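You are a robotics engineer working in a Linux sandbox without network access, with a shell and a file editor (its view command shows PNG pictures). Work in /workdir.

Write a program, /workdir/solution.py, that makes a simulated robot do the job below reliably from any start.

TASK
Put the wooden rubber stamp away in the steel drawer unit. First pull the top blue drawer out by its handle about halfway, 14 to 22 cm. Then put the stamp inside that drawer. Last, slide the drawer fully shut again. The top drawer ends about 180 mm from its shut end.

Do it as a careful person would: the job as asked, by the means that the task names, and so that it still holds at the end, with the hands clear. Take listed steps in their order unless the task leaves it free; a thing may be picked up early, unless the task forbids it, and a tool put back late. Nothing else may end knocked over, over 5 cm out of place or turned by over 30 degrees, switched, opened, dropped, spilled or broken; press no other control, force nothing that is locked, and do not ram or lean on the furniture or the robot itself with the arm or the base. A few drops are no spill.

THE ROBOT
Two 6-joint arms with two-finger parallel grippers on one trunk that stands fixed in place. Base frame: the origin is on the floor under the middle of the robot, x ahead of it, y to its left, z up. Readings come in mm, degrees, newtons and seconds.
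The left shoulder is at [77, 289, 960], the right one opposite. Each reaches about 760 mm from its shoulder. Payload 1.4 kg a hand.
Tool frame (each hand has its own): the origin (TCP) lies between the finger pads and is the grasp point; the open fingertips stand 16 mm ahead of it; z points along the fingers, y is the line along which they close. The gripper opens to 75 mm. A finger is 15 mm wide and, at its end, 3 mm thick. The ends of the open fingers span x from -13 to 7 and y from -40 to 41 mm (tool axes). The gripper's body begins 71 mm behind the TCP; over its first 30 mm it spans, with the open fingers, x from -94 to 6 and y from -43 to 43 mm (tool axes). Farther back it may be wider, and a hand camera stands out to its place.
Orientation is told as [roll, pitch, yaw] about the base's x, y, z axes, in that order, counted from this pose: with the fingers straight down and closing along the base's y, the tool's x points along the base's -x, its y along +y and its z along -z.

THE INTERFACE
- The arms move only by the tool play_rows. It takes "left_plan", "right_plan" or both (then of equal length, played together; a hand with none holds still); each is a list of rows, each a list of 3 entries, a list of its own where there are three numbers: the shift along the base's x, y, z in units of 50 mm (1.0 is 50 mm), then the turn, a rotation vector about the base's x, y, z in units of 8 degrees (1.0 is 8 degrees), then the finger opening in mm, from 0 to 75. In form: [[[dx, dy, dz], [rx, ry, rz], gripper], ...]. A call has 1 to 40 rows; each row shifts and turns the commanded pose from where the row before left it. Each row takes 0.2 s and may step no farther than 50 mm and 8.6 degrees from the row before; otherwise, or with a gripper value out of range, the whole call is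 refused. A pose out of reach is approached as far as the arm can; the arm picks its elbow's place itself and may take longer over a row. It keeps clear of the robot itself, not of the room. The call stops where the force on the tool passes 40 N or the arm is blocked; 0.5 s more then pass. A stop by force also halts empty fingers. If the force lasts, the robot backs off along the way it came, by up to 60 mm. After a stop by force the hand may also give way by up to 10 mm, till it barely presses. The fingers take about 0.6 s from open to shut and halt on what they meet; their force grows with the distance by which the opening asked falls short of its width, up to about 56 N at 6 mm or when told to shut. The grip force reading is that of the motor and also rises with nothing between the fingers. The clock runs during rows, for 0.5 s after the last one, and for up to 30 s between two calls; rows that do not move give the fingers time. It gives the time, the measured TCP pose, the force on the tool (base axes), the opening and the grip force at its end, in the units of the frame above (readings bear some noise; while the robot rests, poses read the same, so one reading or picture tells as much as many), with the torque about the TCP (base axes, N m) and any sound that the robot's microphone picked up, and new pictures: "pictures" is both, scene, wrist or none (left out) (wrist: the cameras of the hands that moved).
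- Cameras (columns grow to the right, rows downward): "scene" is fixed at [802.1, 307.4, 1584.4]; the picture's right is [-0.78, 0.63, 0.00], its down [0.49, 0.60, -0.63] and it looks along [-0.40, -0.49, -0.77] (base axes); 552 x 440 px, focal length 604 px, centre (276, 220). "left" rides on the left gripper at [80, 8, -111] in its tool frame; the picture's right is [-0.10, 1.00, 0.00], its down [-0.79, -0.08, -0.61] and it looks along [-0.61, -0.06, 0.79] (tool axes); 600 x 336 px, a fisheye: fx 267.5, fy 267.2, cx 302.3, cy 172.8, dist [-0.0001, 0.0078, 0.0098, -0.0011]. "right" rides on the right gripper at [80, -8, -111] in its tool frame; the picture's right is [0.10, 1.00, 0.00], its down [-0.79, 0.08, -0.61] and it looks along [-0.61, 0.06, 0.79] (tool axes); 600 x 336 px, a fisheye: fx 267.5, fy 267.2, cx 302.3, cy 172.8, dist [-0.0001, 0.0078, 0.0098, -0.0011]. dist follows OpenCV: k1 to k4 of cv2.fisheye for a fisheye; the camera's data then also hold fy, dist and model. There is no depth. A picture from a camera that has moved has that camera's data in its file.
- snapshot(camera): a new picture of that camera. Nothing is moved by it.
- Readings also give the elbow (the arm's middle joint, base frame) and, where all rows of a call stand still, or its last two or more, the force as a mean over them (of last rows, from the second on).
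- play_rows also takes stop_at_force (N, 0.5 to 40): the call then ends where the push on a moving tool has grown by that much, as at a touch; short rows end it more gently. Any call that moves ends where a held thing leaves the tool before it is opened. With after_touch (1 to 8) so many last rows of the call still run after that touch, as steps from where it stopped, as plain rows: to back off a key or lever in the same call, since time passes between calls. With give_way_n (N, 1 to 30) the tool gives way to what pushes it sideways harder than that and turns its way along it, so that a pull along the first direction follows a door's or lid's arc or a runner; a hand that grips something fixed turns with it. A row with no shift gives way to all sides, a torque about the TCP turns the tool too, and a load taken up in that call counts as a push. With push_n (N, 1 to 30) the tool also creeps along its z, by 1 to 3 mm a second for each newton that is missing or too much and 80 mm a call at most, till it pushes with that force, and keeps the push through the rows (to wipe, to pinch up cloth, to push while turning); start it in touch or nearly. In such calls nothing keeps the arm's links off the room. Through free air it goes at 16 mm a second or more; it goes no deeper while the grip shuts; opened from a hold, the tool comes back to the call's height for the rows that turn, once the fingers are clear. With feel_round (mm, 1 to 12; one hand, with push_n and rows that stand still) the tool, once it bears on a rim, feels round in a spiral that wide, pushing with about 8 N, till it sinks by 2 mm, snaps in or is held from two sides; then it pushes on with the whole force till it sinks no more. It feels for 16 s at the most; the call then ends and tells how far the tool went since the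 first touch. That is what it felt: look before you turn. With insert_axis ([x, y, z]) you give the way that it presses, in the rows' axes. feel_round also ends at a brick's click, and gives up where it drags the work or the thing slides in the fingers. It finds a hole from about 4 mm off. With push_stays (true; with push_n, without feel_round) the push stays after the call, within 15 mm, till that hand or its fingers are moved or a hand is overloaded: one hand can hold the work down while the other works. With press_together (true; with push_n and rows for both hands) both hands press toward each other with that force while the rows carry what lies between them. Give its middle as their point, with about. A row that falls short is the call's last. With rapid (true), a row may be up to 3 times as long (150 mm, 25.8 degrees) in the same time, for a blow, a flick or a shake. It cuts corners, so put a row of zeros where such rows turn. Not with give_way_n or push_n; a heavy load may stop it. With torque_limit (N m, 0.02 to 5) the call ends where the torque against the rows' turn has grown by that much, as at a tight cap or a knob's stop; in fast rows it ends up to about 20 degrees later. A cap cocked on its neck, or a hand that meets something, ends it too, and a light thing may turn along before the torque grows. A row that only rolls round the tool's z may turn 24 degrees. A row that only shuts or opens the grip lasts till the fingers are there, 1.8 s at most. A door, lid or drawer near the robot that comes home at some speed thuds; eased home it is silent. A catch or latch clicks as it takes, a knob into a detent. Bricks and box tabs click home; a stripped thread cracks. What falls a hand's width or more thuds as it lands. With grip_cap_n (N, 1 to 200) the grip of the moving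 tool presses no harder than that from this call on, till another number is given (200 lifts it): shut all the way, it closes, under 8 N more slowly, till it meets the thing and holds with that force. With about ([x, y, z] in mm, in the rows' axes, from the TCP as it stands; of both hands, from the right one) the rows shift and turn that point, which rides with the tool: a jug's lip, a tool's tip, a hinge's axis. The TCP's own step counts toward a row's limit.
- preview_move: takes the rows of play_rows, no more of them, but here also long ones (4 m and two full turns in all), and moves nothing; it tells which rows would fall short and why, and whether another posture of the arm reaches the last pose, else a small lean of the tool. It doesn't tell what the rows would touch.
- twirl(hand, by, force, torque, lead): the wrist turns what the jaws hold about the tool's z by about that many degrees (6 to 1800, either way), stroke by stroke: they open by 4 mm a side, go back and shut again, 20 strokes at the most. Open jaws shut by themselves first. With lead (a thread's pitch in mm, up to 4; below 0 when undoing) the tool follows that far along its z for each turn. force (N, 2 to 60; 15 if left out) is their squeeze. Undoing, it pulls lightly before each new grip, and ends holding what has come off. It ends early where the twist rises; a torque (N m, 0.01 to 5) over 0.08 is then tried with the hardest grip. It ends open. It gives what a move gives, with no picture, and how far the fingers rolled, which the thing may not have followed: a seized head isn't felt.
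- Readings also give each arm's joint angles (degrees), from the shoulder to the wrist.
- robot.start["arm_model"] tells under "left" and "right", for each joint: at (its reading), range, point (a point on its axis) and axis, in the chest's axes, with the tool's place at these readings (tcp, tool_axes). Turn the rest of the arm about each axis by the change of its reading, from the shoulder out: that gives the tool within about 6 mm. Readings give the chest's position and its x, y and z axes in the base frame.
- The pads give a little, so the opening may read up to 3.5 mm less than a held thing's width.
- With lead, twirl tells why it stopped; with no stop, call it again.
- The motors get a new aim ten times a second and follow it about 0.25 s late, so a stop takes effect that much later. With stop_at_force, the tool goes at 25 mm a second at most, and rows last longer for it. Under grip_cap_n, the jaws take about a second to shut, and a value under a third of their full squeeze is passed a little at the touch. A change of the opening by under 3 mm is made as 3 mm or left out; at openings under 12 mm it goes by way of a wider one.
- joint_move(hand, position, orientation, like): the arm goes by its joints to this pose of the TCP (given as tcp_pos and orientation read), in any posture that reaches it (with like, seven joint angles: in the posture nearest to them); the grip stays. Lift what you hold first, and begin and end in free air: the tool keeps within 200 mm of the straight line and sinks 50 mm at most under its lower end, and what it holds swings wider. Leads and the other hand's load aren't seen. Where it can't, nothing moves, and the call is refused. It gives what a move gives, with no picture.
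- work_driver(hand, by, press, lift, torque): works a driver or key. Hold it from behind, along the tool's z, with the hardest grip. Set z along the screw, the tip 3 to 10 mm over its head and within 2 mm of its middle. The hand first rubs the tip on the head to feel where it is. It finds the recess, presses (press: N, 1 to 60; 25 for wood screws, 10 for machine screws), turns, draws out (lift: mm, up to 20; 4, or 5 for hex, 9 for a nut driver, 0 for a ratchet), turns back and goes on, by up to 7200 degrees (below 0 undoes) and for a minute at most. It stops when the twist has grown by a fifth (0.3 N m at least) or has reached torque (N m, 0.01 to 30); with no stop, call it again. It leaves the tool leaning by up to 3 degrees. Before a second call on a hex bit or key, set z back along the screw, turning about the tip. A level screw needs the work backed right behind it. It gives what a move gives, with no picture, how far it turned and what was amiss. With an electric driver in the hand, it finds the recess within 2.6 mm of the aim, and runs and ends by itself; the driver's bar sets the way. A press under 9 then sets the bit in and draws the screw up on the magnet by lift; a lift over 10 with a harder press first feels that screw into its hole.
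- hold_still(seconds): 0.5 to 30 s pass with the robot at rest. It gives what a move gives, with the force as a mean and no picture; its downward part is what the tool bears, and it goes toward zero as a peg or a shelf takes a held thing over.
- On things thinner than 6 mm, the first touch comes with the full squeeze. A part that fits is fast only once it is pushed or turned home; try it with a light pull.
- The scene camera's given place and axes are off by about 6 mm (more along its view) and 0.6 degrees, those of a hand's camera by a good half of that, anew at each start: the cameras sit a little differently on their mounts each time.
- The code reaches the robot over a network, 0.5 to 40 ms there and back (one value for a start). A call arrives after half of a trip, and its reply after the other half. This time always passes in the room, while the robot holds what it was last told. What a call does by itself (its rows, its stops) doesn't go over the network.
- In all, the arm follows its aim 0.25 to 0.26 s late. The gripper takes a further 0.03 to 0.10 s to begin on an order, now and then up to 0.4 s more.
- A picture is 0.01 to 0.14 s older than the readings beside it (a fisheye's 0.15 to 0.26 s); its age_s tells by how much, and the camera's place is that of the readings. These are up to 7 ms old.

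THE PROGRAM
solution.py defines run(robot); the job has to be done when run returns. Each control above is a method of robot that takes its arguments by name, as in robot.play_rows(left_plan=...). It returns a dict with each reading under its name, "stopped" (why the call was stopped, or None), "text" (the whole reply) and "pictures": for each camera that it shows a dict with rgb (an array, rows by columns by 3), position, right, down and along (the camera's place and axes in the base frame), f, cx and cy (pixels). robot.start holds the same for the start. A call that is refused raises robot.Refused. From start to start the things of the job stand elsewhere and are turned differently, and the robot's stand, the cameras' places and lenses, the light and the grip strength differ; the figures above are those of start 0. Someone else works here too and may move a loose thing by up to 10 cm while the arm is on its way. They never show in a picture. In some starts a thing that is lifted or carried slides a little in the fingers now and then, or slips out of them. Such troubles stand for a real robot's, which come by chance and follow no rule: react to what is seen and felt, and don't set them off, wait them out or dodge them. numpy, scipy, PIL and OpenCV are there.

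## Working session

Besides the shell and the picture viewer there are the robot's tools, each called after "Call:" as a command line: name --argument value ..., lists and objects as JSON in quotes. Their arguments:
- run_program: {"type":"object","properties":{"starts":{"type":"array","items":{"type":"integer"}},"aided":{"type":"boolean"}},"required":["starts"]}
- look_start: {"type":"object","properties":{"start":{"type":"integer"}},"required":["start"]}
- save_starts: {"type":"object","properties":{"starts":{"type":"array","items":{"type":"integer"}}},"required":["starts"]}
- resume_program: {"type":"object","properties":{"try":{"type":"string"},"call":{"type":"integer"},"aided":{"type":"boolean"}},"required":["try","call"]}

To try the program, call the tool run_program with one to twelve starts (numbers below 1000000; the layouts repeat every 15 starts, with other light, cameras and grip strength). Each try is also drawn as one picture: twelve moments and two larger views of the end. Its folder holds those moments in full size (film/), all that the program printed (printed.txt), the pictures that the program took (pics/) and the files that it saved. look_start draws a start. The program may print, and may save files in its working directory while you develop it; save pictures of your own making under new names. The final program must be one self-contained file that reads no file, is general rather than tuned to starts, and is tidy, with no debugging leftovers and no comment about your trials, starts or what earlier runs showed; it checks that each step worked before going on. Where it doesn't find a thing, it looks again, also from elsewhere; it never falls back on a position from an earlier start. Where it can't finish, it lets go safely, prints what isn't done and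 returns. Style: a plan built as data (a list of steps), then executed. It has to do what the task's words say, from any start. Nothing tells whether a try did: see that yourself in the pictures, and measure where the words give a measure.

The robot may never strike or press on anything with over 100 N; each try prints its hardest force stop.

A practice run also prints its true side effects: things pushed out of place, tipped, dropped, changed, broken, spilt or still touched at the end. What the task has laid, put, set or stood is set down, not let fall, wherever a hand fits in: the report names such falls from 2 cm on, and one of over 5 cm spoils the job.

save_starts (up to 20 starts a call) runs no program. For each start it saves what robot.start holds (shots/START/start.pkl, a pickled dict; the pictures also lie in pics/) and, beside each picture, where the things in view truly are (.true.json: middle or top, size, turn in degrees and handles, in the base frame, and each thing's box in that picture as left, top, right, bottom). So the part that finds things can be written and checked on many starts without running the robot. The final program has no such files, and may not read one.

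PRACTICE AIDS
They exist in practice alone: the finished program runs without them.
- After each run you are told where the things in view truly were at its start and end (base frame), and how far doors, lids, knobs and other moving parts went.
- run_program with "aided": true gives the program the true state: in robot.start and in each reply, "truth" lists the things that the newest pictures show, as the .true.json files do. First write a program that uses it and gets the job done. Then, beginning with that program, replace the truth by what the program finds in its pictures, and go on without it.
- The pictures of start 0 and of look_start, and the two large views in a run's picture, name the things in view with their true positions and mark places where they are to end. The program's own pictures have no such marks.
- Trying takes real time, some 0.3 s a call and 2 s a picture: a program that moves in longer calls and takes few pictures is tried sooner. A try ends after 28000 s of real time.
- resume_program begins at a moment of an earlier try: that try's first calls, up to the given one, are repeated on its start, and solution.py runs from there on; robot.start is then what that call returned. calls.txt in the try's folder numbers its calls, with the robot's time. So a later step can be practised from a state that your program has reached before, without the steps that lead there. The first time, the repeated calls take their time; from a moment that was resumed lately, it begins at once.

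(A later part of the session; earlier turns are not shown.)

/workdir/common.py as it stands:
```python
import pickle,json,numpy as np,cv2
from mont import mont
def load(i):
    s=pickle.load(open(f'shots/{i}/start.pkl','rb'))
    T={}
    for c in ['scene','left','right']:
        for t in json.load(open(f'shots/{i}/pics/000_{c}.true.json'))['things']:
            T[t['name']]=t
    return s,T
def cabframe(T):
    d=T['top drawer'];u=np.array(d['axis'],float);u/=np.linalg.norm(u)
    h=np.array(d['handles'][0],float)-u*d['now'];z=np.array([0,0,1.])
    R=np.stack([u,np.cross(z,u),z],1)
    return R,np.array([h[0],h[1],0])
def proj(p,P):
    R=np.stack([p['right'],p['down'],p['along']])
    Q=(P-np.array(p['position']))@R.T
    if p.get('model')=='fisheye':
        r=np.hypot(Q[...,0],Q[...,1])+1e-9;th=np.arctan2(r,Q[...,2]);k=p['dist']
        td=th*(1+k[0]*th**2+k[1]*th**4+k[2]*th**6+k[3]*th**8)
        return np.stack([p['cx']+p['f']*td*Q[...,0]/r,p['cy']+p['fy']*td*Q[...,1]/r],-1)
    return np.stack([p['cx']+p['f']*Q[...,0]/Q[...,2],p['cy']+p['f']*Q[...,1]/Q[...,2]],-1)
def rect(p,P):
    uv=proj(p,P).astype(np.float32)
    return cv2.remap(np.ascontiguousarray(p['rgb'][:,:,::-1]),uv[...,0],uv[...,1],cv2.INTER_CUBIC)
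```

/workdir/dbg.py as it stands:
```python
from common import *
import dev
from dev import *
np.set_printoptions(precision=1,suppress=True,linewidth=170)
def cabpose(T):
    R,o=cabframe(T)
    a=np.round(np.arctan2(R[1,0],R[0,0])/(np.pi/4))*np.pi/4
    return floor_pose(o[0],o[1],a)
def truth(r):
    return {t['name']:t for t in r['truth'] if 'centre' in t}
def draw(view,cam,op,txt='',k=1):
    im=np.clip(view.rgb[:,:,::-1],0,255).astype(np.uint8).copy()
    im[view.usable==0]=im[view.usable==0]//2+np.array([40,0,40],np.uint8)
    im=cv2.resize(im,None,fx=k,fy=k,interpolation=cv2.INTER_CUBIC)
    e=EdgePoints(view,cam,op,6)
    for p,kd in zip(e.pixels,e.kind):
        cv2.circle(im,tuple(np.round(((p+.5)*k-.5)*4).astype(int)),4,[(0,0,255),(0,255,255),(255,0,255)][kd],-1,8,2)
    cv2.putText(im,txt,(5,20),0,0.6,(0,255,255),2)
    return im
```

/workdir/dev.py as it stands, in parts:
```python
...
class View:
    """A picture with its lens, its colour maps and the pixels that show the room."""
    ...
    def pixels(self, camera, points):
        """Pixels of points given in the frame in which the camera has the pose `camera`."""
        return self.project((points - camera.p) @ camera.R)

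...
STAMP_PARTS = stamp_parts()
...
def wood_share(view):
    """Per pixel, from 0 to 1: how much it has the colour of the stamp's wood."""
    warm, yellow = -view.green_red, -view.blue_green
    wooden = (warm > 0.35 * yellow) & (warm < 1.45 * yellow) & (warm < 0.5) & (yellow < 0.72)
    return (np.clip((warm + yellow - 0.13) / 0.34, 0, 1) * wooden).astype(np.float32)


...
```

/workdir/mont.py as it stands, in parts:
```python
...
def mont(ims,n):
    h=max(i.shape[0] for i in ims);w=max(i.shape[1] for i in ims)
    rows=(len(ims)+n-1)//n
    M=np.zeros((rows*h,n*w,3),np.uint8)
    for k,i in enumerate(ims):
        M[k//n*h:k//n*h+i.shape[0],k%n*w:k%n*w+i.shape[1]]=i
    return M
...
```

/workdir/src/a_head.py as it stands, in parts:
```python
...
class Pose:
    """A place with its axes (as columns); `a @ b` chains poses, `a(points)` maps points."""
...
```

```bash
cd /workdir && sed -n '/plan_view/,$p' runs/009_start9/trace.txt | cut -c1-220
```

```text
  plan_view ['left', (array([ 64.2,  98.5, 840. ]), 'z', [0.0, 0.0, -1.0], 'x', [0.17, 0.98, 0.0])] 0.0s
  route 0.6s
24 l t44.5 at [ 67.7  98.9 833.9] lag [ 3.5  0.4 -6.1] 0.7d F [ 3.9 -0.2 -1.4] w 75.1 op 180.4  
25 l t45.2 at [ 67.4  99.1 834. ] lag [ 3.2  0.6 -6. ] 0.7d F [ 1.8 -1.2 -1.9] w 75.1 op 180.4  
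  LOOK 26 True n114 s0.72 op 179.1 true 180.4 shift [-4.2 -2.1 -0.8] twist [-1.   0.3 -1.6] 1.0s
  STAMP scene (array([-293.4,   80. ,  783.8]), 'standing', False, 0.91, 1.0) true [-289.2   77.1  784. ] 0.3s
  plan_pick ['right', ('z', [-0.33, -0.09, -0.94], 'x', [0.91, 0.24, -0.34])] 0.3s
  route 0.0s
28 l t51.2 at [ 377.2 -209.2 1016. ] lag [-0.7 -3.3 -2.1] 0.4d F [-2.1 -3.3  0.7] w 75.1 op 180.4  
  route 0.0s
29 r t54.8 at [-266.1   90.4  876.5] lag [1.5 3.5 4.9] 0.4d F [5.2 8.3 0.2] w 66.0 op 180.4  
30 r t55.5 at [-266.1   90.4  876.6] lag [1.5 3.5 5. ] 0.4d F [ 2.6  5.4 -0.9] w 66.0 op 180.4  
  LOOK 31 False n43 s0.64 op 179.1 true 180.4 shift [0. 0. 0.] twist [0. 0. 0.] 0.7s
  STAMP right (array([-293.9,   69.4,  780.2]), 'standing', False, 0.92, 1.0) true [-289.2   77.1  784. ] 0.1s
32 r t58.1 at [-281.5   69.9  831.1] lag [0.9 0.5 4.8] 0.3d F [-1.2 -3.6  1.8] w 66.0 op 180.4  
33 r t58.9 at [-282.5   70.6  829.3] lag [-0.6 -1.1  2.8] 0.3d F [-3.8 -7.   1.8] w 66.0 op 180.4  
34 r t59.8 at [-278.2   74.8  820.4] lag [ 2.5  1.3 -7.8] 1.0d F [ -9.  -11.9  -0.1] w 66.0 op 180.4  
35 r t60.5 at [-281.9   71.   835.2] lag [ 1.  -1.  -1.7] 0.2d F [ 2.3  3.7 -0.4] w 66.0 op 180.4  
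36 r t61.2 at [-280.5   73.   830.3] lag [ 1.6 -0.5 -3.5] 0.4d F [-4.8 -8.   0.2] w 66.0 op 180.4  
37 r t62.0 at [-280.4   73.   830. ] lag [ 1.7 -0.4 -3.8] 0.5d F [-3.  -4.7  0.6] w 66.0 op 180.4  
  LOOK 38 False n38 s0.59 op 179.1 true 180.4 shift [0. 0. 0.] twist [0. 0. 0.] 0.8s
  STAMP right (array([-295.3,   72.2,  780.2]), 'standing', False, 0.91, 1.0) true [-289.2   77.1  784. ] 0.1s
39 r t64.4 at [-294.3   71.8  806. ] lag [ 1.6 -1.2  4.7] 0.2d F [ 0.1 -1.7  0.2] w 66.0 op 180.4  
40 r t65.1 at [-295.9   70.5  800.6] lag [-0.1 -3.   6.1] 0.6d F [-1.8 -3.   1.7] w 66.0 op 180.4  
41 r t65.8 at [-294.4   72.8  793.8] lag [ 0.1 -2.3  1.7] 0.1d F [-5.8 -9.  -0.1] w 66.0 op 180.4  
42 r t66.5 at [-292.8   74.8  791.5] lag [ 1.5 -0.1 -3.5] 0.5d F [3.1 3.2 0. ] w 66.0 op 180.4  
43 r t67.3 at [-294.1   73.4  799. ] lag [ 1.5  0.4 -0.8] 0.2d F [ 7.4 11.  -0.2] w 66.0 op 180.4  
44 r t68.0 at [-294.3   73.2  799.5] lag [ 1.2  0.2 -0.3] 0.2d F [ 3.8  4.4 -0.4] w 66.0 op 180.4  
  LOOK 45 False n39 s0.64 op 179.1 true 180.4 shift [0. 0. 0.] twist [0. 0. 0.] 0.7s
  FOLLOW [-296.6   72.9  778.5] ov 0.95 in tool [-3.6 -2.2 -1.4] tilt 2.2 true [-289.2   77.1  784. ] 0.0s
46 r t69.5 at [-295.3   73.3  799.3] lag [ 2.  -1.1  2. ] 0.2d F [-0.3 -0.6  0. ] w 66.0 op 180.4  
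47 r t70.2 at [-296.7   73.3  797.3] lag [ 1.7 -2.3  2.4] 0.3d F [-2.1 -3.2  0.6] w 66.0 op 180.4  
48 r t71.5 at [-297.1   74.1  797.1] lag [ 1.3 -1.5  2.2] 0.2d F [ 0.1 -2.8  1.1] w 27.9 op 180.4  
49 r t73.3 at [-294.5   75.9  826.2] lag [ 2.6  1.8 -7. ] 0.9d F [ 8.1 10.9 -1.2] w 27.9 op 180.4  
50 r t74.1 at [-295.6   74.7  828.3] lag [ 1.5  0.6 -4.9] 0.6d F [ 2.6  3.5 -0.8] w 27.9 op 180.4  
  LOOK 51 True n45 s0.70 op 179.1 true 180.4 shift [-4.7 -1.6  6.7] twist [ 3.3  1.  -2.1] 1.1s
  FOLLOW [-300.9   70.4  814.8] ov 0.97 in tool [-3.1  3.9 -2.7] tilt 1.9 true [-287.1   75.   815. ] 0.1s
  plan_set_down [(array([ 37.4, 136.4, 604.6]), 'z', [-0.0, -0.35, -0.94], 'x', [-0.0, 0.94, -0.35]), 1.33, 1.33] 0.1s
  plan_carry 30 0.1s
52 r t80.4 at [ 34.3 136.8 824.4] lag [-3.1  0.4 -5.2] 1.2d F [ 0.3 -2.6 -0.8] w 27.9 op 180.4  
53 r t81.2 at [ 34.3 136.8 824.4] lag [-3.1  0.4 -5.2] 1.2d F [-0.7 -3.2 -1.3] w 27.9 op 180.4  
  LOOK 54 True n89 s0.76 op 179.1 true 180.4 shift [-11.5   8.5   3.7] twist [1.6 0.8 0.1] 1.2s
  FOLLOW [ 33.6 144.5 801.2] ov 0.93 in tool [-3.7  3.2 -2.6] tilt 3.1 true [ 29.7 147.1 805. ] 0.0s
55 r t84.4 at [ 38.7 137.2 759.9] lag [-1.7  1.1  0. ] 0.5d F [-0.9  3.2  0.8] w 27.9 op 180.4  
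56 r t85.1 at [ 38.5 136.9 756.3] lag [-0.8  1.5  0.6] 0.5d F [-0.3  2.3  0.8] w 27.9 op 180.4  
57 r t85.8 at [ 38.4 136.5 755.9] lag [-1.   1.1  0.2] 0.4d F [0.4 3.  1.3] w 27.9 op 180.4  
  LOOK 58 True n123 s0.94 op 179.1 true 180.4 shift [-12.2   7.7   7.3] twist [1.9 0.7 0.6] 0.8s
  FOLLOW [ 43.6 133.9 738.1] ov 0.92 in tool [-3.8  3.2 -1.2] tilt 3.3 true [ 41.  135.8 740. ] 0.0s
59 r t88.8 at [ 38.4 136.9 685.9] lag [0.  1.6 1.5] 0.9d F [-0.6  2.7  2.3] w 27.9 op 180.4  
60 r t89.6 at [ 38.3 136.9 685.9] lag [-0.   1.6  1.5] 0.9d F [-0.9  2.1  1.4] w 27.9 op 180.4  
  LOOK 61 True n90 s0.92 op 179.1 true 180.4 shift [-16.8   8.4   6.2] twist [ 1.4 -1.9  0.9] 0.7s
  FOLLOW [ 42.1 134.4 662.7] ov 0.90 in tool [-4.8  3.3 -0.6] tilt 5.8 true [ 41.7 137.9 667. ] 0.0s
62 r t92.0 at [ 36.3 136.5 628.3] lag [-1.1  1.6  0.2] 0.5d F [-0.3  3.2  3.7] w 27.9 op 180.4  
63 r t92.8 at [ 36.3 136.3 628.4] lag [-1.1  1.5  0.3] 0.5d F [-0.7  2.3  2.1] w 27.9 op 180.4  
  LOOK 64 False n20 s0.98 op 179.1 true 180.4 shift [-16.8   8.4   6.2] twist [ 1.4 -1.9  0.9] 0.6s
  FOLLOW [ 39.3 115.9 604.2] ov 0.59 in tool [-8.1 -1.5  3.1] tilt 25.1 true [ 43.1 136.5 611. ] 0.1s
65 r t94.2 at [ 36.5 138.3 617.9] lag [-0.9  3.5  1.7] 0.6d F [-0.6  1.7  2.8] w 27.9 op 180.4  
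66 r t95.9 at [ 36.9 135.2 602. ] lag [-0.5  0.3  1.1] 0.5d F [-0.1  2.4  2.7] w 27.9 op 180.4  
67 r t96.7 at [ 36.5 134.8 602.2] lag [-0.4 -0.4  0.2] 0.0d F [-0.1  2.   1.3] w 27.9 op 180.4  
68 r t97.8 at [ 36.3 133.8 602.4] lag [-0.6 -1.3  0.4] 0.1d F [-0.4  1.8  1. ] w 50.0 op 180.4  
69 r t101.3 at [ 36.1 137.2 796.4] lag [-0.2  3.3 -8.8] 1.1d F [-0.8  0.4 -2.7] w 50.0 op 180.4  
70 r t102.0 at [ 36.1 137.2 796.4] lag [-0.2  3.3 -8.8] 1.1d F [ 0.1  1.6 -2.2] w 50.0 op 180.4  
  LOOK 71 True n100 s0.89 op 179.1 true 180.4 shift [-13.    8.2   6.2] twist [1.7 0.7 0.7] 0.9s
  STAMP right (array([ 44.9, 133.8, 583. ]), 'standing', True, 0.93, 0.96) true [ 43.1 133.6 584. ] 0.2s
  plan_push ['left', 1.0, 22.0, 0.0, -35.0, 0] 0.5s
  route 0.0s
72 r t107.9 at [-254.7  434.3 1019.6] lag [ 2.3 -1.2 -5.4] 0.6d F [ 3.8 -1.  -4.4] w 50.0 op 180.4  
  route 0.0s
73 l t111.8 at [225.3 -38.9 687.8] lag [-0.2 -3.9  2.3] 0.8d F [-0.  -0.8  3. ] w 0.0 op 180.4  
74 l t112.5 at [225.3 -38.9 687.8] lag [-0.2 -3.9  2.3] 0.8d F [-0.  -0.8  2.7] w 0.0 op 180.4  
  LOOK 75 True n182 s0.69 op 178.6 true 180.4 shift [-3.8 -4.   2.6] twist [-1.7 -0.3 -1.3] 1.3s
76 l t115.3 at [213.1 -34.3 652.3] lag [ 1.  -3.1  1.5] 0.4d F [ 1.5 -0.5  4. ] w 0.0 op 180.4  
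77 l t116.1 at [213.  -34.3 652.3] lag [ 0.9 -3.2  1.5] 0.4d F [ 1.6 -0.4  2.2] w 0.0 op 180.4  
  LOOK 78 True n149 s0.68 op 178.8 true 180.4 shift [-4.  -3.9  1.9] twist [-1.9 -0.2 -1.1] 0.6s
79 l t118.3 at [195.9 -35.1 621.7] lag [-2.2 -3.3  2.6] 0.6d F [-1.5 -0.9  1.9] w 0.0 op 180.4  
80 l t119.0 at [198.1 -33.7 620.5] lag [-2.5 -1.9  2.3] 0.4d F [-0.  -0.4  2. ] w 0.0 op 180.4  
81 l t119.7 at [198.5 -34.6 620.4] lag [-2.8 -1.8  2.2] 0.4d F [-1.1  1.6  3.4] w 0.0 op 180.4  
82 l t123.7 at [ 35.4 -29.7 617.9] lag [22.6  5.3 -5.7] 4.5d F [6.8 1.2 3.3] w 0.0 op 30.9  
83 l t125.2 at [ 28.7 -29.5 617.7] lag [25.   5.5 -5.9] 4.8d F [7.6 1.2 4.8] w 0.0 op 24.6  
84 l t126.7 at [ 17.1 -29.9 617.2] lag [22.4  5.1 -6.4] 4.5d F [11.   2.   6.8] w 0.0 op 12.8  
85 l t128.2 at [  9.6 -30.  617.6] lag [23.8  5.  -6. ] 4.6d F [6.8 1.  3.1] w 0.0 op 5.3  
86 l t129.8 at [  4.1 -29.9 617.7] lag [27.4  5.1 -5.9] 5.3d F [9.6 1.  5.6] w 0.0 op -0.0  ['heard: thud']
87 l t131.3 at [  4.2 -29.5 617.6] lag [36.4  5.5 -6. ] 7.5d F [11.6  1.8  9.9] w 0.0 op -0.0  
88 l t133.6 at [ 23.3 -27.9 611.3] lag [ 5.1  1.6 -6.3] 0.5d F [-3.3 -0.8 -2.8] w 0.0 op -0.0  
89 l t135.5 at [ 46.6 -29.8 686.7] lag [ 2.5  1.5 -5.3] 0.3d F [-3.5 -0.9 -2.6] w 0.0 op -0.0  
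90 l t136.2 at [ 46.7 -29.9 686.7] lag [ 2.6  1.4 -5.3] 0.3d F [-3.2 -0.5 -2.6] w 0.0 op -0.0  
  LOOK 91 True n243 s0.81 op -1.7 true -0.0 shift [-3.3 -2.5  1.6] twist [-1.3 -0.4 -1.7] 1.3s
  route 0.0s
92 l t142.0 at [ 376.9 -207.3 1017.1] lag [-1.8 -1.  -3.4] 0.6d F [ 0.2  1.5 -2.2] w 0.0 op -0.0  
PRINT The stamp is in the top drawer, and the drawer is shut.
```

View /workdir/runs/009_start9/film.png

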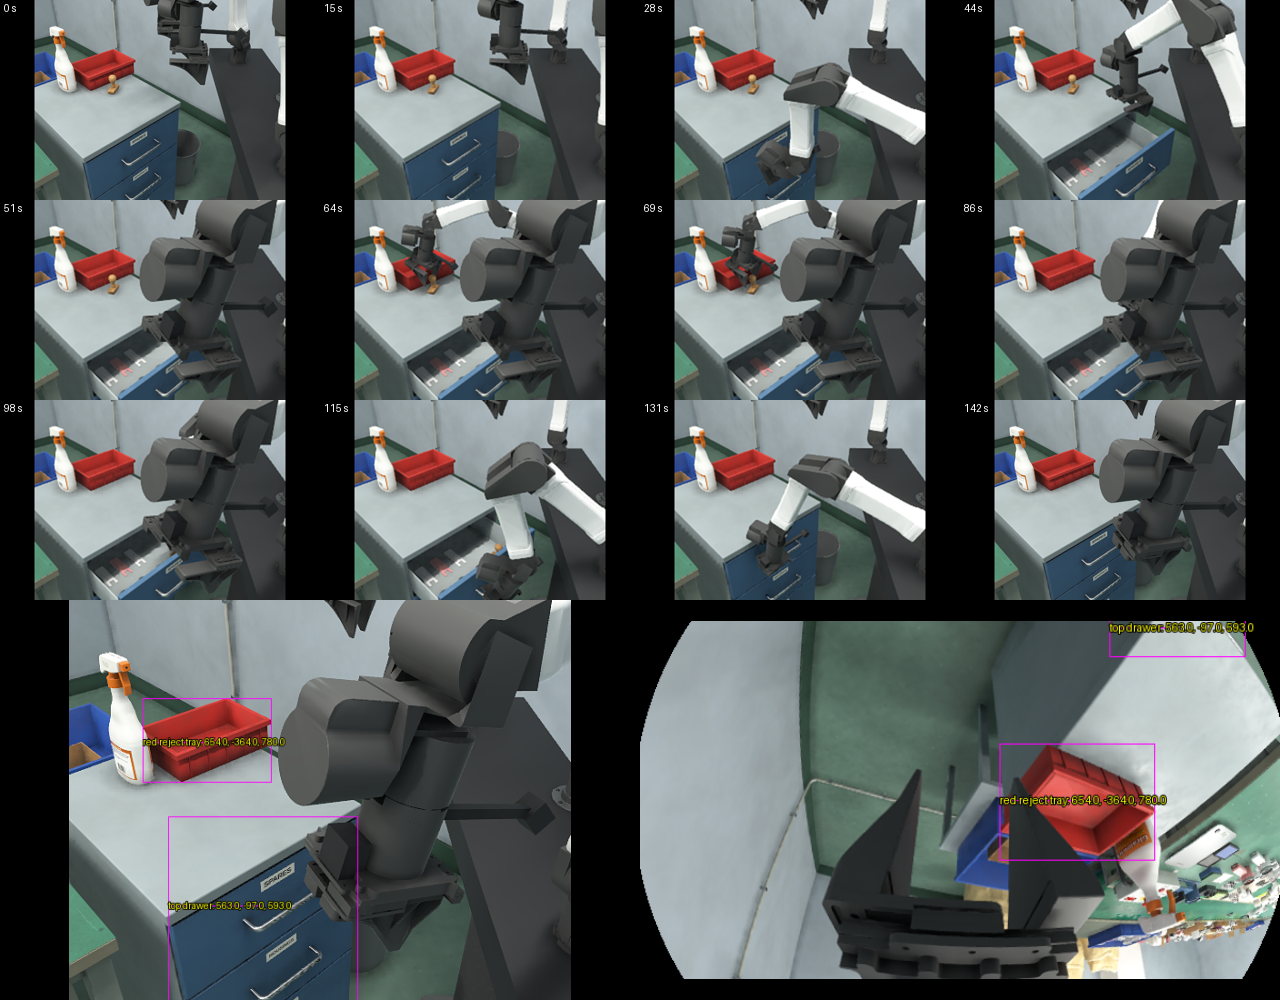

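```bash
cd /workdir && cat runs/009_start1/trace.txt | cut -c1-200 | grep -v route
```

```text
  UNIT (array([434. ,  25.7,   0. ]), [('left', 1.0), ('right', 1.0)]) err [5.2 0.4] 10.2s
  STAMP scene (array([-141.9,  101.9,  784. ]), 'standing', False, 0.9, 1.0) true [-147.  114.  784.] 0.1s
  plan_pull ['right', 1.0, 12.0, 0.0, 0.0, 180.0] 0.6s
4 l t14.2 at [ 115.7 -425.2 1016.3] lag [-4.2 -1.4  0.7] 0.4d F [-1.1  0.4  0.5] w 74.9 op 0.0  
5 r t17.8 at [ 24.6  -0.6 756.2] lag [-0.8 -0.6  4.8] 0.5d F [5.3 8.5 1.6] w 33.9 op 0.0  
6 r t18.5 at [ 24.2  -0.5 756.5] lag [-1.2 -0.5  5.1] 0.5d F [4.8 4.6 1.7] w 33.9 op 0.0  
  LOOK 7 True n153 s0.58 op 0.0 true 0.0 shift [ 3.4 -1.1  8.4] twist [-0.1  2.8  1.8] 1.4s
8 r t21.9 at [ 16.8  -0.9 696.7] lag [ 1.7 -1.3  4.3] 0.6d F [4.  4.  1.6] w 33.9 op 0.0  
9 r t22.6 at [ 14.8  -0.3 697.1] lag [ 2.  -1.4  4.1] 0.7d F [2.9 2.8 1.9] w 33.9 op 0.0  
10 r t23.4 at [ 14.8  -0.2 697. ] lag [ 2.  -1.3  4. ] 0.7d F [2.7 3.1 1.4] w 33.9 op 0.0  
  LOOK 11 True n150 s0.51 op 0.0 true 0.0 shift [ 5.4 -1.9  8.8] twist [0.3 2.8 2. ] 0.8s
12 r t25.7 at [  5.4  -1.8 664.9] lag [ 0.8 -3.2  5.5] 0.2d F [2.4 1.1 0.4] w 33.9 op 0.0  
13 r t26.4 at [  5.3  -2.  664.8] lag [ 0.7 -3.4  5.4] 0.3d F [4.8 5.2 2.7] w 33.9 op 0.0  
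  LOOK 14 True n126 s0.41 op 0.0 true 0.0 shift [ 4.7 -1.6  8.2] twist [0.8 3.3 1.2] 0.7s
15 r t28.6 at [ -4.    0.9 631. ] lag [-2.7 -2.4  7.3] 0.7d F [0.2 0.7 1.4] w 33.9 op 0.0  
16 r t29.4 at [ -2.5  -0.4 628.8] lag [-3.9 -3.   6.6] 0.8d F [-4.2 -4.3 -2.7] w 33.9 op 0.0  
17 r t30.1 at [ -0.6   1.6 626.3] lag [-3.4 -1.3  3.9] 0.6d F [-1.9 -0.9  0.8] w 33.9 op 0.0  
18 r t30.8 at [  0.2   1.7 626.2] lag [-2.6  0.1  1.5] 0.5d F [2.3 3.4 1.2] w 33.9 op 0.0  
19 r t31.5 at [ -0.4   0.6 628. ] lag [-2.5  0.4  1. ] 0.5d F [3.6 3.9 1.3] w 33.9 op 0.0  
20 r t32.7 at [ -2.2  -0.6 629.9] lag [-4.3 -0.8  2.9] 0.5d F [3.5 5.  2.9] w 10.5 op 0.4  
21 r t36.2 at [162.3  -0.6 630. ] lag [-19.8  -0.8   3. ] 3.3d F [-5.7 -0.3 -0.1] w 10.5 op 163.8  
22 r t37.3 at [182.5  -0.3 630.5] lag [-20.1  -0.6   3.5] 3.2d F [-4.3  0.1  0.1] w 10.5 op 184.1  
23 r t38.6 at [179.6   0.9 630.3] lag [-2.9  1.2 -0.2] 0.3d F [1.6 4.9 1.2] w 10.5 op 184.1  
24 r t39.8 at [179.3  -0.6 630.6] lag [-3.2 -0.3  0.1] 0.3d F [ 0.6 -0.   0.3] w 33.5 op 184.1  
25 r t41.5 at [192.3   1.7 687.5] lag [-4.1  2.2 -4.5] 0.6d F [-1.2 -2.2 -3.3] w 33.5 op 184.1  
  plan_view ['right', (array([122.1, 129.9, 840. ]), 'z', [0.0, 0.0, -1.0], 'x', [0.5, 0.87, 0.0])] 0.1s
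27 r t54.1 at [116.1 126.6 844.7] lag [-6.  -3.3  4.7] 1.3d F [0.  0.4 1.7] w 74.9 op 181.6  
28 r t54.8 at [116.2 126.6 844.6] lag [-5.9 -3.3  4.6] 1.3d F [-0.5  0.1  1.8] w 74.9 op 181.6  
  LOOK 29 True n131 s0.72 op 182.7 true 181.6 shift [-0.2  1.8  7.1] twist [-0.2  3.3  2. ] 0.9s
  STAMP scene (array([-141.9,  102.4,  784. ]), 'standing', False, 0.9, 1.0) true [-147.  114.  784.] 0.3s
  plan_pick ['right', ('z', [-0.5, -0.13, -0.86], 'x', [0.75, 0.43, -0.5])] 0.3s
31 r t58.7 at [-104.3  114.2  868.9] lag [0.5 1.6 3.3] 0.7d F [ 2.   0.3 -0.2] w 65.9 op 181.6  
32 r t59.4 at [-104.9  114.4  869. ] lag [-0.1  1.8  3.4] 0.7d F [ 3.6  2.6 -0.2] w 65.9 op 181.6  
  LOOK 33 True n94 s0.76 op 182.7 true 181.6 shift [6.  2.3 7.3] twist [1.  3.1 1.4] 0.9s
  STAMP right (array([-148.8,  115.5,  781.3]), 'standing', False, 0.91, 1.0) true [-147.  114.  784.] 0.1s
34 r t62.2 at [-130.5  118.   830.2] lag [ 0.5 -0.9  4.3] 0.4d F [9.1 3.2 1. ] w 65.9 op 181.6  
35 r t62.9 at [-132.7  120.4  829.8] lag [-1.2 -0.7  4.6] 0.2d F [3.7 0.9 1.1] w 65.9 op 181.6  
36 r t63.6 at [-133.1  120.2  829.9] lag [-1.6 -0.9  4.7] 0.2d F [1.8 0.4 0.5] w 65.9 op 181.6  
  LOOK 37 True n80 s0.66 op 182.7 true 181.6 shift [6.8 2.  8.4] twist [1.3 3.1 1.3] 0.7s
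  STAMP right (array([-149.3,  114.6,  780.3]), 'standing', False, 0.93, 1.0) true [-147.  114.  784.] 0.2s
38 r t66.1 at [-147.8  116.2  796.7] lag [ 0.2 -0.1  3.9] 0.3d F [6.5 2.4 1. ] w 65.9 op 181.6  
39 r t66.8 at [-152.1  114.7  798.2] lag [-2.6 -0.8  4.8] 0.3d F [ 6.6  2.2 -0.2] w 65.9 op 181.6  
40 r t67.5 at [-150.5  115.3  796. ] lag [-3.  -0.7  3.2] 0.2d F [-2.4 -1.2  0.3] w 65.9 op 181.6  
41 r t68.3 at [-150.5  115.4  795.9] lag [-3.  -0.6  3.1] 0.2d F [-2.1 -2.1  1.1] w 65.9 op 181.6  
  LOOK 42 True n59 s0.71 op 182.7 true 181.6 shift [5.8 1.9 8. ] twist [1.4 3.  1.3] 0.8s
  FOLLOW [-150.5  114.7  780.8] ov 0.94 in tool [-3.7 -0.  -7.5] tilt 0.0 true [-147.  114.  784.] 0.1s
43 r t69.9 at [-150.4  116.1  794. ] lag [-2.5  0.1 -0.4] 0.1d F [-9.6 -3.7 -1.2] w 65.9 op 181.6  
44 r t70.6 at [-150.1  115.5  793.6] lag [-1.9  0.1 -4. ] 0.2d F [-1.1 -1.  -0.6] w 65.9 op 181.6  
45 r t71.3 at [-148.8  116.3  793.6] lag [-0.1  1.  -7.5] 0.7d F [ 2.1  0.4 -1.7] w 65.9 op 181.6  
46 r t72.1 at [-151.2  115.7  799.3] lag [-1.   1.2 -5.3] 0.4d F [-1.8 -1.1 -2.3] w 65.9 op 181.6  
47 r t73.4 at [-151.   115.6  799. ] lag [-0.8  1.1 -5.6] 0.4d F [-4.2 -2.5 -0.3] w 28.1 op 181.6  
48 r t74.9 at [-148.3  117.2  814.6] lag [  2.7   1.6 -17.6] 1.6d F [ 0.2 -1.4 -3.4] w 28.1 op 181.6  
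49 r t75.6 at [-148.4  117.2  814.7] lag [  2.6   1.6 -17.5] 1.6d F [ 0.2 -1.8 -2.9] w 28.1 op 181.6  
  LOOK 50 True n77 s0.82 op 182.7 true 181.6 shift [5.7 1.6 7.7] twist [1.5 2.9 1.4] 0.7s
  FOLLOW [-145.6  114.4  796.3] ov 0.97 in tool [-2.7  2.8 -4.7] tilt 1.8 true [-143.  114.  800.] 0.1s
  plan_set_down [(array([ 41.7, 120.3, 601.9]), 'z', [-0.14, -0.49, -0.86], 'x', [-0.0, 0.87, -0.49]), 1.28, 1.4] 0.1s
  plan_carry 30 0.1s
51 r t79.9 at [ 40.2 122.2 821.8] lag [-1.6  1.9 -5.1] 0.9d F [-3.9 -1.9 -2.2] w 28.1 op 181.6  
52 r t80.6 at [ 40.4 121.9 821.7] lag [-1.4  1.6 -5.2] 0.9d F [-3.2 -1.7 -0.5] w 28.1 op 181.6  
  LOOK 53 True n94 s0.73 op 182.7 true 181.6 shift [-0.9 -0.4 11.3] twist [0.7 2.5 1.2] 1.3s
  FOLLOW [ 37.7 120.6 807.7] ov 0.94 in tool [-1.9  2.2 -5.9] tilt 1.2 true [ 38. 127. 807.] 0.0s
54 r t84.1 at [ 40.2 118.6 760. ] lag [-2.9  0.   2.9] 0.4d F [-0.3  0.5  0.6] w 28.1 op 181.6  
55 r t84.9 at [ 41.7 119.4 752.9] lag [-2.6 -0.5  2.2] 0.3d F [-0.5 -0.4  0.8] w 28.1 op 181.6  
56 r t85.6 at [ 42.  119.6 752.7] lag [-2.3 -0.3  2. ] 0.4d F [-1.3  1.1  2.3] w 28.1 op 181.6  
  LOOK 57 True n99 s0.71 op 182.7 true 181.6 shift [-2.  -1.  11.7] twist [0.3 1.6 1.6] 0.6s
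  FOLLOW [ 44.9 118.8 735.1] ov 0.93 in tool [-2.5  2.3 -5. ] tilt 1.3 true [ 46. 126. 735.] 0.0s
58 r t88.1 at [ 43.8 121.5 681.9] lag [-0.3  0.9  2. ] 0.5d F [1.5 2.1 3.3] w 28.1 op 181.6  
59 r t88.8 at [ 43.8 121.5 681.9] lag [-0.3  0.9  2. ] 0.6d F [2.1 0.7 2.6] w 28.1 op 181.6  
  LOOK 60 False n42 s0.80 op 182.7 true 181.6 shift [-2.  -1.  11.7] twist [0.3 1.6 1.6] 0.5s
  FOLLOW [ 47.9 121.6 664. ] ov 0.90 in tool [-2.5  3.1 -5. ] tilt 0.4 true [ 48. 129. 664.] 0.0s
61 r t91.1 at [ 41.2 120.  626.5] lag [-0.8  0.6  1.6] 0.6d F [1.1 1.1 2.3] w 28.1 op 181.6  
62 r t91.9 at [ 41.2 120.  626.5] lag [-0.8  0.6  1.6] 0.6d F [1.3 1.1 2.7] w 28.1 op 181.6  
  LOOK 63 False n10 s0.98 op 182.7 true 181.6 shift [-2.  -1.  11.7] twist [0.3 1.6 1.6] 0.4s
  FOLLOW [ 46.3 134.6 608.1] ov 0.35 in tool [ 0.5  2.4 -6.4] tilt 23.1 true [ 46. 128. 608.] 0.1s
64 r t93.5 at [ 42.2 120.6 612.6] lag [0.2 1.2 2.2] 0.6d F [1.7 1.1 4.5] w 28.1 op 181.6  
65 r t95.2 at [ 41.4 119.3 602.9] lag [-0.6 -0.1  7. ] 0.6d F [3.8 2.9 8.2] w 28.1 op 181.6  
66 r t96.3 at [ 37.3 116.7 601.4] lag [-4.7 -2.7 10.3] 0.5d F [ 3.9  2.4 12.6] w 27.7 op 181.6  
67 r t97.1 at [ 33.7 114.1 601.2] lag [-8.3 -5.2 14.1] 0.8d F [ 3.5  1.6 11.6] w 27.7 op 181.5  
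68 r t98.4 at [ 32.8 113.7 602.2] lag [-0.9 -0.4  1. ] 0.1d F [ 0.1 -0.7 -0.9] w 27.7 op 181.5  
69 r t99.5 at [ 32.4 113.5 602.3] lag [-1.3 -0.6  1.1] 0.2d F [1.8 1.  1. ] w 49.5 op 181.5  
70 r t103.1 at [ 34.  115.4 797.8] lag [ 1.6  1.9 -7.3] 0.8d F [ 0.7  0.7 -3.1] w 49.5 op 181.5  
71 r t103.8 at [ 34.  115.7 797.7] lag [ 1.5  2.2 -7.4] 0.8d F [ 0.6 -0.2 -1.9] w 49.5 op 181.5  
  LOOK 72 True n80 s0.66 op 182.7 true 181.5 shift [ 2.4 -0.7 12.8] twist [0.3 3.5 1.2] 0.5s
  STAMP right None true [ 38. 122. 584.] 0.0s
  STAMP scene None true [ 38. 122. 584.] 0.1s
  plan_view ['right', (array([-70.8,  93.1, 840. ]), 'z', [-0.2, -0.17, -0.97], 'x', [0.74, 0.62, -0.26])] 0.0s
74 r t107.3 at [-72.9  91.1 844.6] lag [-2.1 -2.   4.6] 1.0d F [ 6.7  3.5 -0.2] w 74.9 op 181.5  
75 r t108.0 at [-72.8  90.9 844.7] lag [-2.  -2.2  4.7] 1.0d F [5.3 2.8 0. ] w 74.9 op 181.5  
  LOOK 76 True n97 s0.65 op 182.7 true 181.5 shift [4.6 1.2 9.4] twist [0.7 3.  1.7] 1.3s
  STAMP right None true [ 38. 122. 584.] 0.0s
  plan_view ['right', (array([ 48.6,   0. , 840. ]), 'z', [0.0, 0.0, -1.0], 'x', [1.0, -0.0, 0.0])] 0.0s
77 r t111.7 at [ 43.6  -1.  845.1] lag [-5.  -1.   5.1] 0.9d F [ 1.8  1.8 -0.2] w 74.9 op 181.5  
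78 r t112.4 at [ 43.9  -1.1 845. ] lag [-4.7 -1.1  5. ] 0.9d F [2.1 1.8 0.6] w 74.9 op 181.5  
  LOOK 79 True n99 s0.86 op 182.7 true 181.5 shift [3.7 5.2 3. ] twist [0.1 3.  2.4] 0.9s
  STAMP right (array([ 37.1, 124.7, 582.6]), 'standing', True, 0.91, 1.0) true [ 38. 122. 584.] 0.1s
  plan_push ['right', 1.0, 4.0, 0.0, 0.0, 0] 0.4s
81 r t128.8 at [205.5  -4.3 703.9] lag [-4.8 -4.3  6.7] 0.9d F [-1.3 -0.3  1.6] w 0.0 op 181.5  
82 r t129.6 at [205.9  -3.6 703.7] lag [-4.5 -3.6  6.5] 0.8d F [-0.4 -0.1  0.6] w 0.0 op 181.5  
  LOOK 83 True n96 s0.52 op 181.1 true 181.5 shift [1.6 1.1 2.7] twist [-0.1  4.2  1.5] 1.2s
84 r t132.3 at [207.5   1.5 661.6] lag [-3.3 -2.1  5.8] 0.5d F [1.3 1.  2.1] w 0.0 op 181.5  
85 r t133.0 at [207.5   1.5 661.6] lag [-3.3 -2.1  5.8] 0.5d F [1.6 1.5 2.3] w 0.0 op 181.5  
  LOOK 86 True n79 s0.51 op 180.9 true 181.5 shift [ 2.1 -1.   2.4] twist [-0.6  4.4  2.1] 0.6s
87 r t135.2 at [203.5  -0.7 624.6] lag [-3.4 -2.8  3. ] 0.4d F [2.5 5.  4.4] w 0.0 op 181.5  
88 r t135.9 at [203.1  -0.8 624.9] lag [-3.9 -3.5  1. ] 0.5d F [-0.4 -0.5  0.2] w 0.0 op 181.5  
89 r t136.6 at [204.8   1.2 624.7] lag [-2.6 -2.1 -1.2] 0.3d F [-2.2 -5.2 -3.6] w 0.0 op 181.5  
90 r t137.3 at [204.9   4.  623.9] lag [-1.5  1.6 -4.1] 0.3d F [ 0.3 -1.1 -1.3] w 0.0 op 181.5  
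91 r t138.1 at [204.3   2.4 625.9] lag [-1.1  3.2 -4.9] 0.5d F [ 1.2  1.  -0.5] w 0.0 op 181.5  
92 r t142.0 at [ 27.8   1.5 623.9] lag [15.   1.5  0.3] 3.1d F [7.6 3.9 2.7] w 0.0 op 24.1  
93 r t143.5 at [ 19.    1.5 624.3] lag [15.2  1.5  0.7] 3.4d F [7.9 4.2 4.4] w 0.0 op 15.4  
94 r t145.0 at [  9.7   1.7 624.1] lag [14.9  1.7  0.5] 3.5d F [8.1 5.2 3.6] w 0.0 op 6.1  
95 r t146.6 at [  3.1   1.8 624. ] lag [17.3  1.8  0.4] 3.7d F [8.9 4.  5.2] w 0.0 op -0.0  ['heard: thud']
96 r t148.1 at [  2.8   2.  624.2] lag [26.   2.   0.6] 5.3d F [10.7  4.8  5.6] w 0.0 op -0.0  
97 r t150.0 at [ 14.6   3.6 618.1] lag [-2.2  1.5 -6.1] 0.6d F [-3.6 -3.6 -3.3] w 0.0 op -0.0  
98 r t152.0 at [ 33.9   2.1 685.1] lag [-3.1  2.  -6.9] 0.4d F [-0.1  0.1 -0.6] w 0.0 op -0.0  
99 r t152.7 at [ 33.7   2.1 685.2] lag [-3.3  2.  -6.8] 0.4d F [-3.1 -3.7 -2. ] w 0.0 op -0.0  
  LOOK 100 True n199 s0.68 op -1.4 true -0.0 shift [ 1.4 -1.2  6.3] twist [-0.1  2.8  2. ] 1.3s
101 r t159.7 at [ 122.   469.4 1026.2] lag [-6.2  1.1  1.1] 0.5d F [-1.9  0.3  0.9] w 0.0 op -0.0  
PRINT The stamp is in the top drawer, and the drawer is shut.
```

```bash
cd /workdir && grep -v "^[0-9]" runs/009_start0/trace.txt | cut -c1-200 | grep -v route;  grep heard runs/009_start0/trace.txt
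```

```text
  UNIT (array([401.8, -82.9,   0. ]), [('scene', np.float64(0.69)), ('left', 1.0), ('right', np.float64(0.55))]) err [7.  0.2] 10.8s
  STAMP scene (array([-150.9, -106.4,  782.7]), 'standing', False, 0.92, 1.0) true [-149.9 -107.5  784. ] 0.1s
  plan_pull ['left', -1.0, 27.0, -30.0, -35.0, 180.0] 0.6s
  LOOK 7 True n169 s0.70 op 0.0 true 0.0 shift [-7.7 -1.8 -2.7] twist [-3.  -1.4 -3.3] 1.1s
  LOOK 11 True n102 s0.52 op 0.0 true 0.0 shift [-6.  -7.7 -1.5] twist [-2.9 -1.  -3. ] 0.6s
  LOOK 14 True n85 s0.47 op 0.0 true 0.0 shift [-7.5 -6.  -4.7] twist [-3.1 -1.  -3.2] 0.6s
  plan_view ['left', (array([ 123.4, -129.9,  840. ]), 'z', [0.0, 0.0, -1.0], 'x', [0.5, -0.87, 0.0])] 0.0s
  LOOK 27 True n116 s0.63 op 184.1 true 183.3 shift [-3.6 -4.3 -4. ] twist [-1.3 -0.3 -4.9] 1.3s
  STAMP scene (array([-150.9, -106.1,  782.7]), 'standing', False, 0.92, 1.0) true [-149.9 -107.5  784. ] 0.2s
  plan_pick ['right', ('z', [-0.09, -0.33, -0.94], 'x', [0.24, 0.91, -0.34])] 0.4s
  LOOK 32 True n65 s0.66 op 184.1 true 183.3 shift [-15.4   7.3   2.9] twist [ 3.1 -0.2  3. ] 0.9s
  STAMP right (array([-154. , -110.4,  782.3]), 'standing', False, 0.89, 1.0) true [-149.9 -107.5  784. ] 0.2s
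  LOOK 35 True n61 s0.70 op 184.1 true 183.3 shift [-12.4   5.5  -1.1] twist [2.9 0.6 2. ] 0.4s
  STAMP right (array([-151.6, -111.6,  782.2]), 'standing', False, 0.86, 1.0) true [-149.9 -107.5  784. ] 0.1s
  LOOK 38 True n54 s0.65 op 184.1 true 183.3 shift [-10.9   5.5  -3.6] twist [2.2 0.7 2. ] 0.5s
  FOLLOW [-150.4 -112.   779.6] ov 0.85 in tool [-2.2 -0.3 -4.2] tilt 1.0 true [-149.9 -107.5  784. ] 0.0s
  LOOK 42 True n61 s0.66 op 184.1 true 183.3 shift [-9.7  5.7 -3.9] twist [2.1 0.7 2.2] 0.5s
  FOLLOW [-149.4 -113.7  811.5] ov 0.85 in tool [-2.2 -0.  -1.5] tilt 1.1 true [-148.5 -107.5  818. ] 0.0s
  plan_set_down [(array([ 44.9, 120.7, 605.4]), 'z', [0.09, -0.35, -0.93], 'x', [-0.24, 0.9, -0.36]), 1.2, 1.4] 0.1s
  plan_carry 30 0.1s
  LOOK 45 True n105 s0.68 op 184.1 true 183.3 shift [-13.3   6.2   0.3] twist [2.2 0.9 2.4] 1.3s
  FOLLOW [ 42.8 120.6 811.8] ov 0.80 in tool [-2.6  0.  -0.9] tilt 0.8 true [ 39.6 125.9 815. ] 0.0s
  LOOK 48 True n126 s0.78 op 184.1 true 183.3 shift [-14.8   5.4   2. ] twist [2.5 0.9 2.5] 0.5s
  FOLLOW [ 43.8 118.1 739.2] ov 0.79 in tool [-3.2  0.1 -1.4] tilt 1.9 true [ 41. 123. 741.] 0.0s
  LOOK 52 True n98 s0.90 op 184.1 true 183.3 shift [-18.5   5.4   0.1] twist [ 2.2 -1.2  2.7] 0.7s
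  FOLLOW [ 43.6 116.5 661.9] ov 0.72 in tool [-3.2  0.1 -0.9] tilt 2.6 true [ 41.  121.6 667. ] 0.0s
  LOOK 55 False n29 s0.62 op 184.1 true 183.3 shift [-18.5   5.4   0.1] twist [ 2.2 -1.2  2.7] 0.5s
  FOLLOW [ 47.1 120.1 608.4] ov 0.69 in tool [-4.1  0.2  0.3] tilt 2.1 true [ 43.8 125.9 614. ] 0.0s
  LOOK 62 True n122 s0.82 op 184.1 true 183.3 shift [-15.8   5.7   1.3] twist [2.4 0.8 2.8] 0.8s
  STAMP right (array([ 45.7, 127.4, 583. ]), 'standing', True, 0.89, 0.81) true [ 43.1 126.6 584. ] 0.3s
  plan_push ['left', 1.0, 12.0, 10.0, -35.0, 0] 0.8s
  LOOK 66 True n146 s0.66 op 184.6 true 183.3 shift [0.8 1.4 9.9] twist [-1.5 -4.7 -4.8] 1.4s
  LOOK 69 True n127 s0.59 op 182.7 true 183.3 shift [2.2 2.8 7.3] twist [-1.9 -4.4 -4.6] 1.1s
  LOOK 72 True n114 s0.51 op 181.2 true 183.3 shift [0.8 3.1 4.6] twist [-0.8 -3.1 -5.3] 0.9s
  LOOK 82 True n248 s0.81 op -2.2 true -0.0 shift [-0.4  3.6 -3.7] twist [-2.8 -3.5 -4.5] 1.4s
PRINT The stamp is in the top drawer, and the drawer is shut.
```

```bash
cd /workdir && cat > lk.py <<'E'
from dbg import *
import sys
def getlog(run): return pickle.load(open(f'runs/{run}/log.pkl','rb'))
def view_at(L,k):
    j=k
    while L[j][0]=='snapshot': j-=1
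    return View({**L[j][2],'pictures':L[k][2]['pictures']},L[k][1]['camera'])
def show(run,ks,wood=False):
    L,E=getlog(run);ims=[]
    for k in ks:
        v=view_at(L,k);e=[e for e in E if e[0]=='look' and e[1]==k]
        if e:
            e=e[0];cam=Pose(e[3],e[4]);im=draw(v,cam,e[5],f'{run} {k}')
            for s in E:
                if s[0]=='stamp' and s[1]==k and s[3] is not None:
                    for part in STAMP_PARTS:
                        cv2.polylines(im,[cv2.convexHull(v.pixels(cam,Pose(*s[3])(part)).astype(np.int32))],True,(0,255,0),1)
        else: im=np.clip(v.rgb[:,:,::-1],0,255).astype(np.uint8)
        ims.append(im)
        if wood: ims.append(cv2.cvtColor((wood_share(v)*255).astype(np.uint8),cv2.COLOR_GRAY2BGR))
    return ims
if __name__=='__main__':
    ims=[]
    for a in sys.argv[1:]:
        run,ks=a.split(':');w=ks.endswith('w');ims+=show(run,map(int,ks.rstrip('w').split(',')),w)
    cv2.imwrite('t.png',mont(ims,2 if len(ims)<=8 else 3))
E
OMP_NUM_THREADS=1 python lk.py 009_start1:63,72,76w 009_start9:64w
```

```text
(no output)
```

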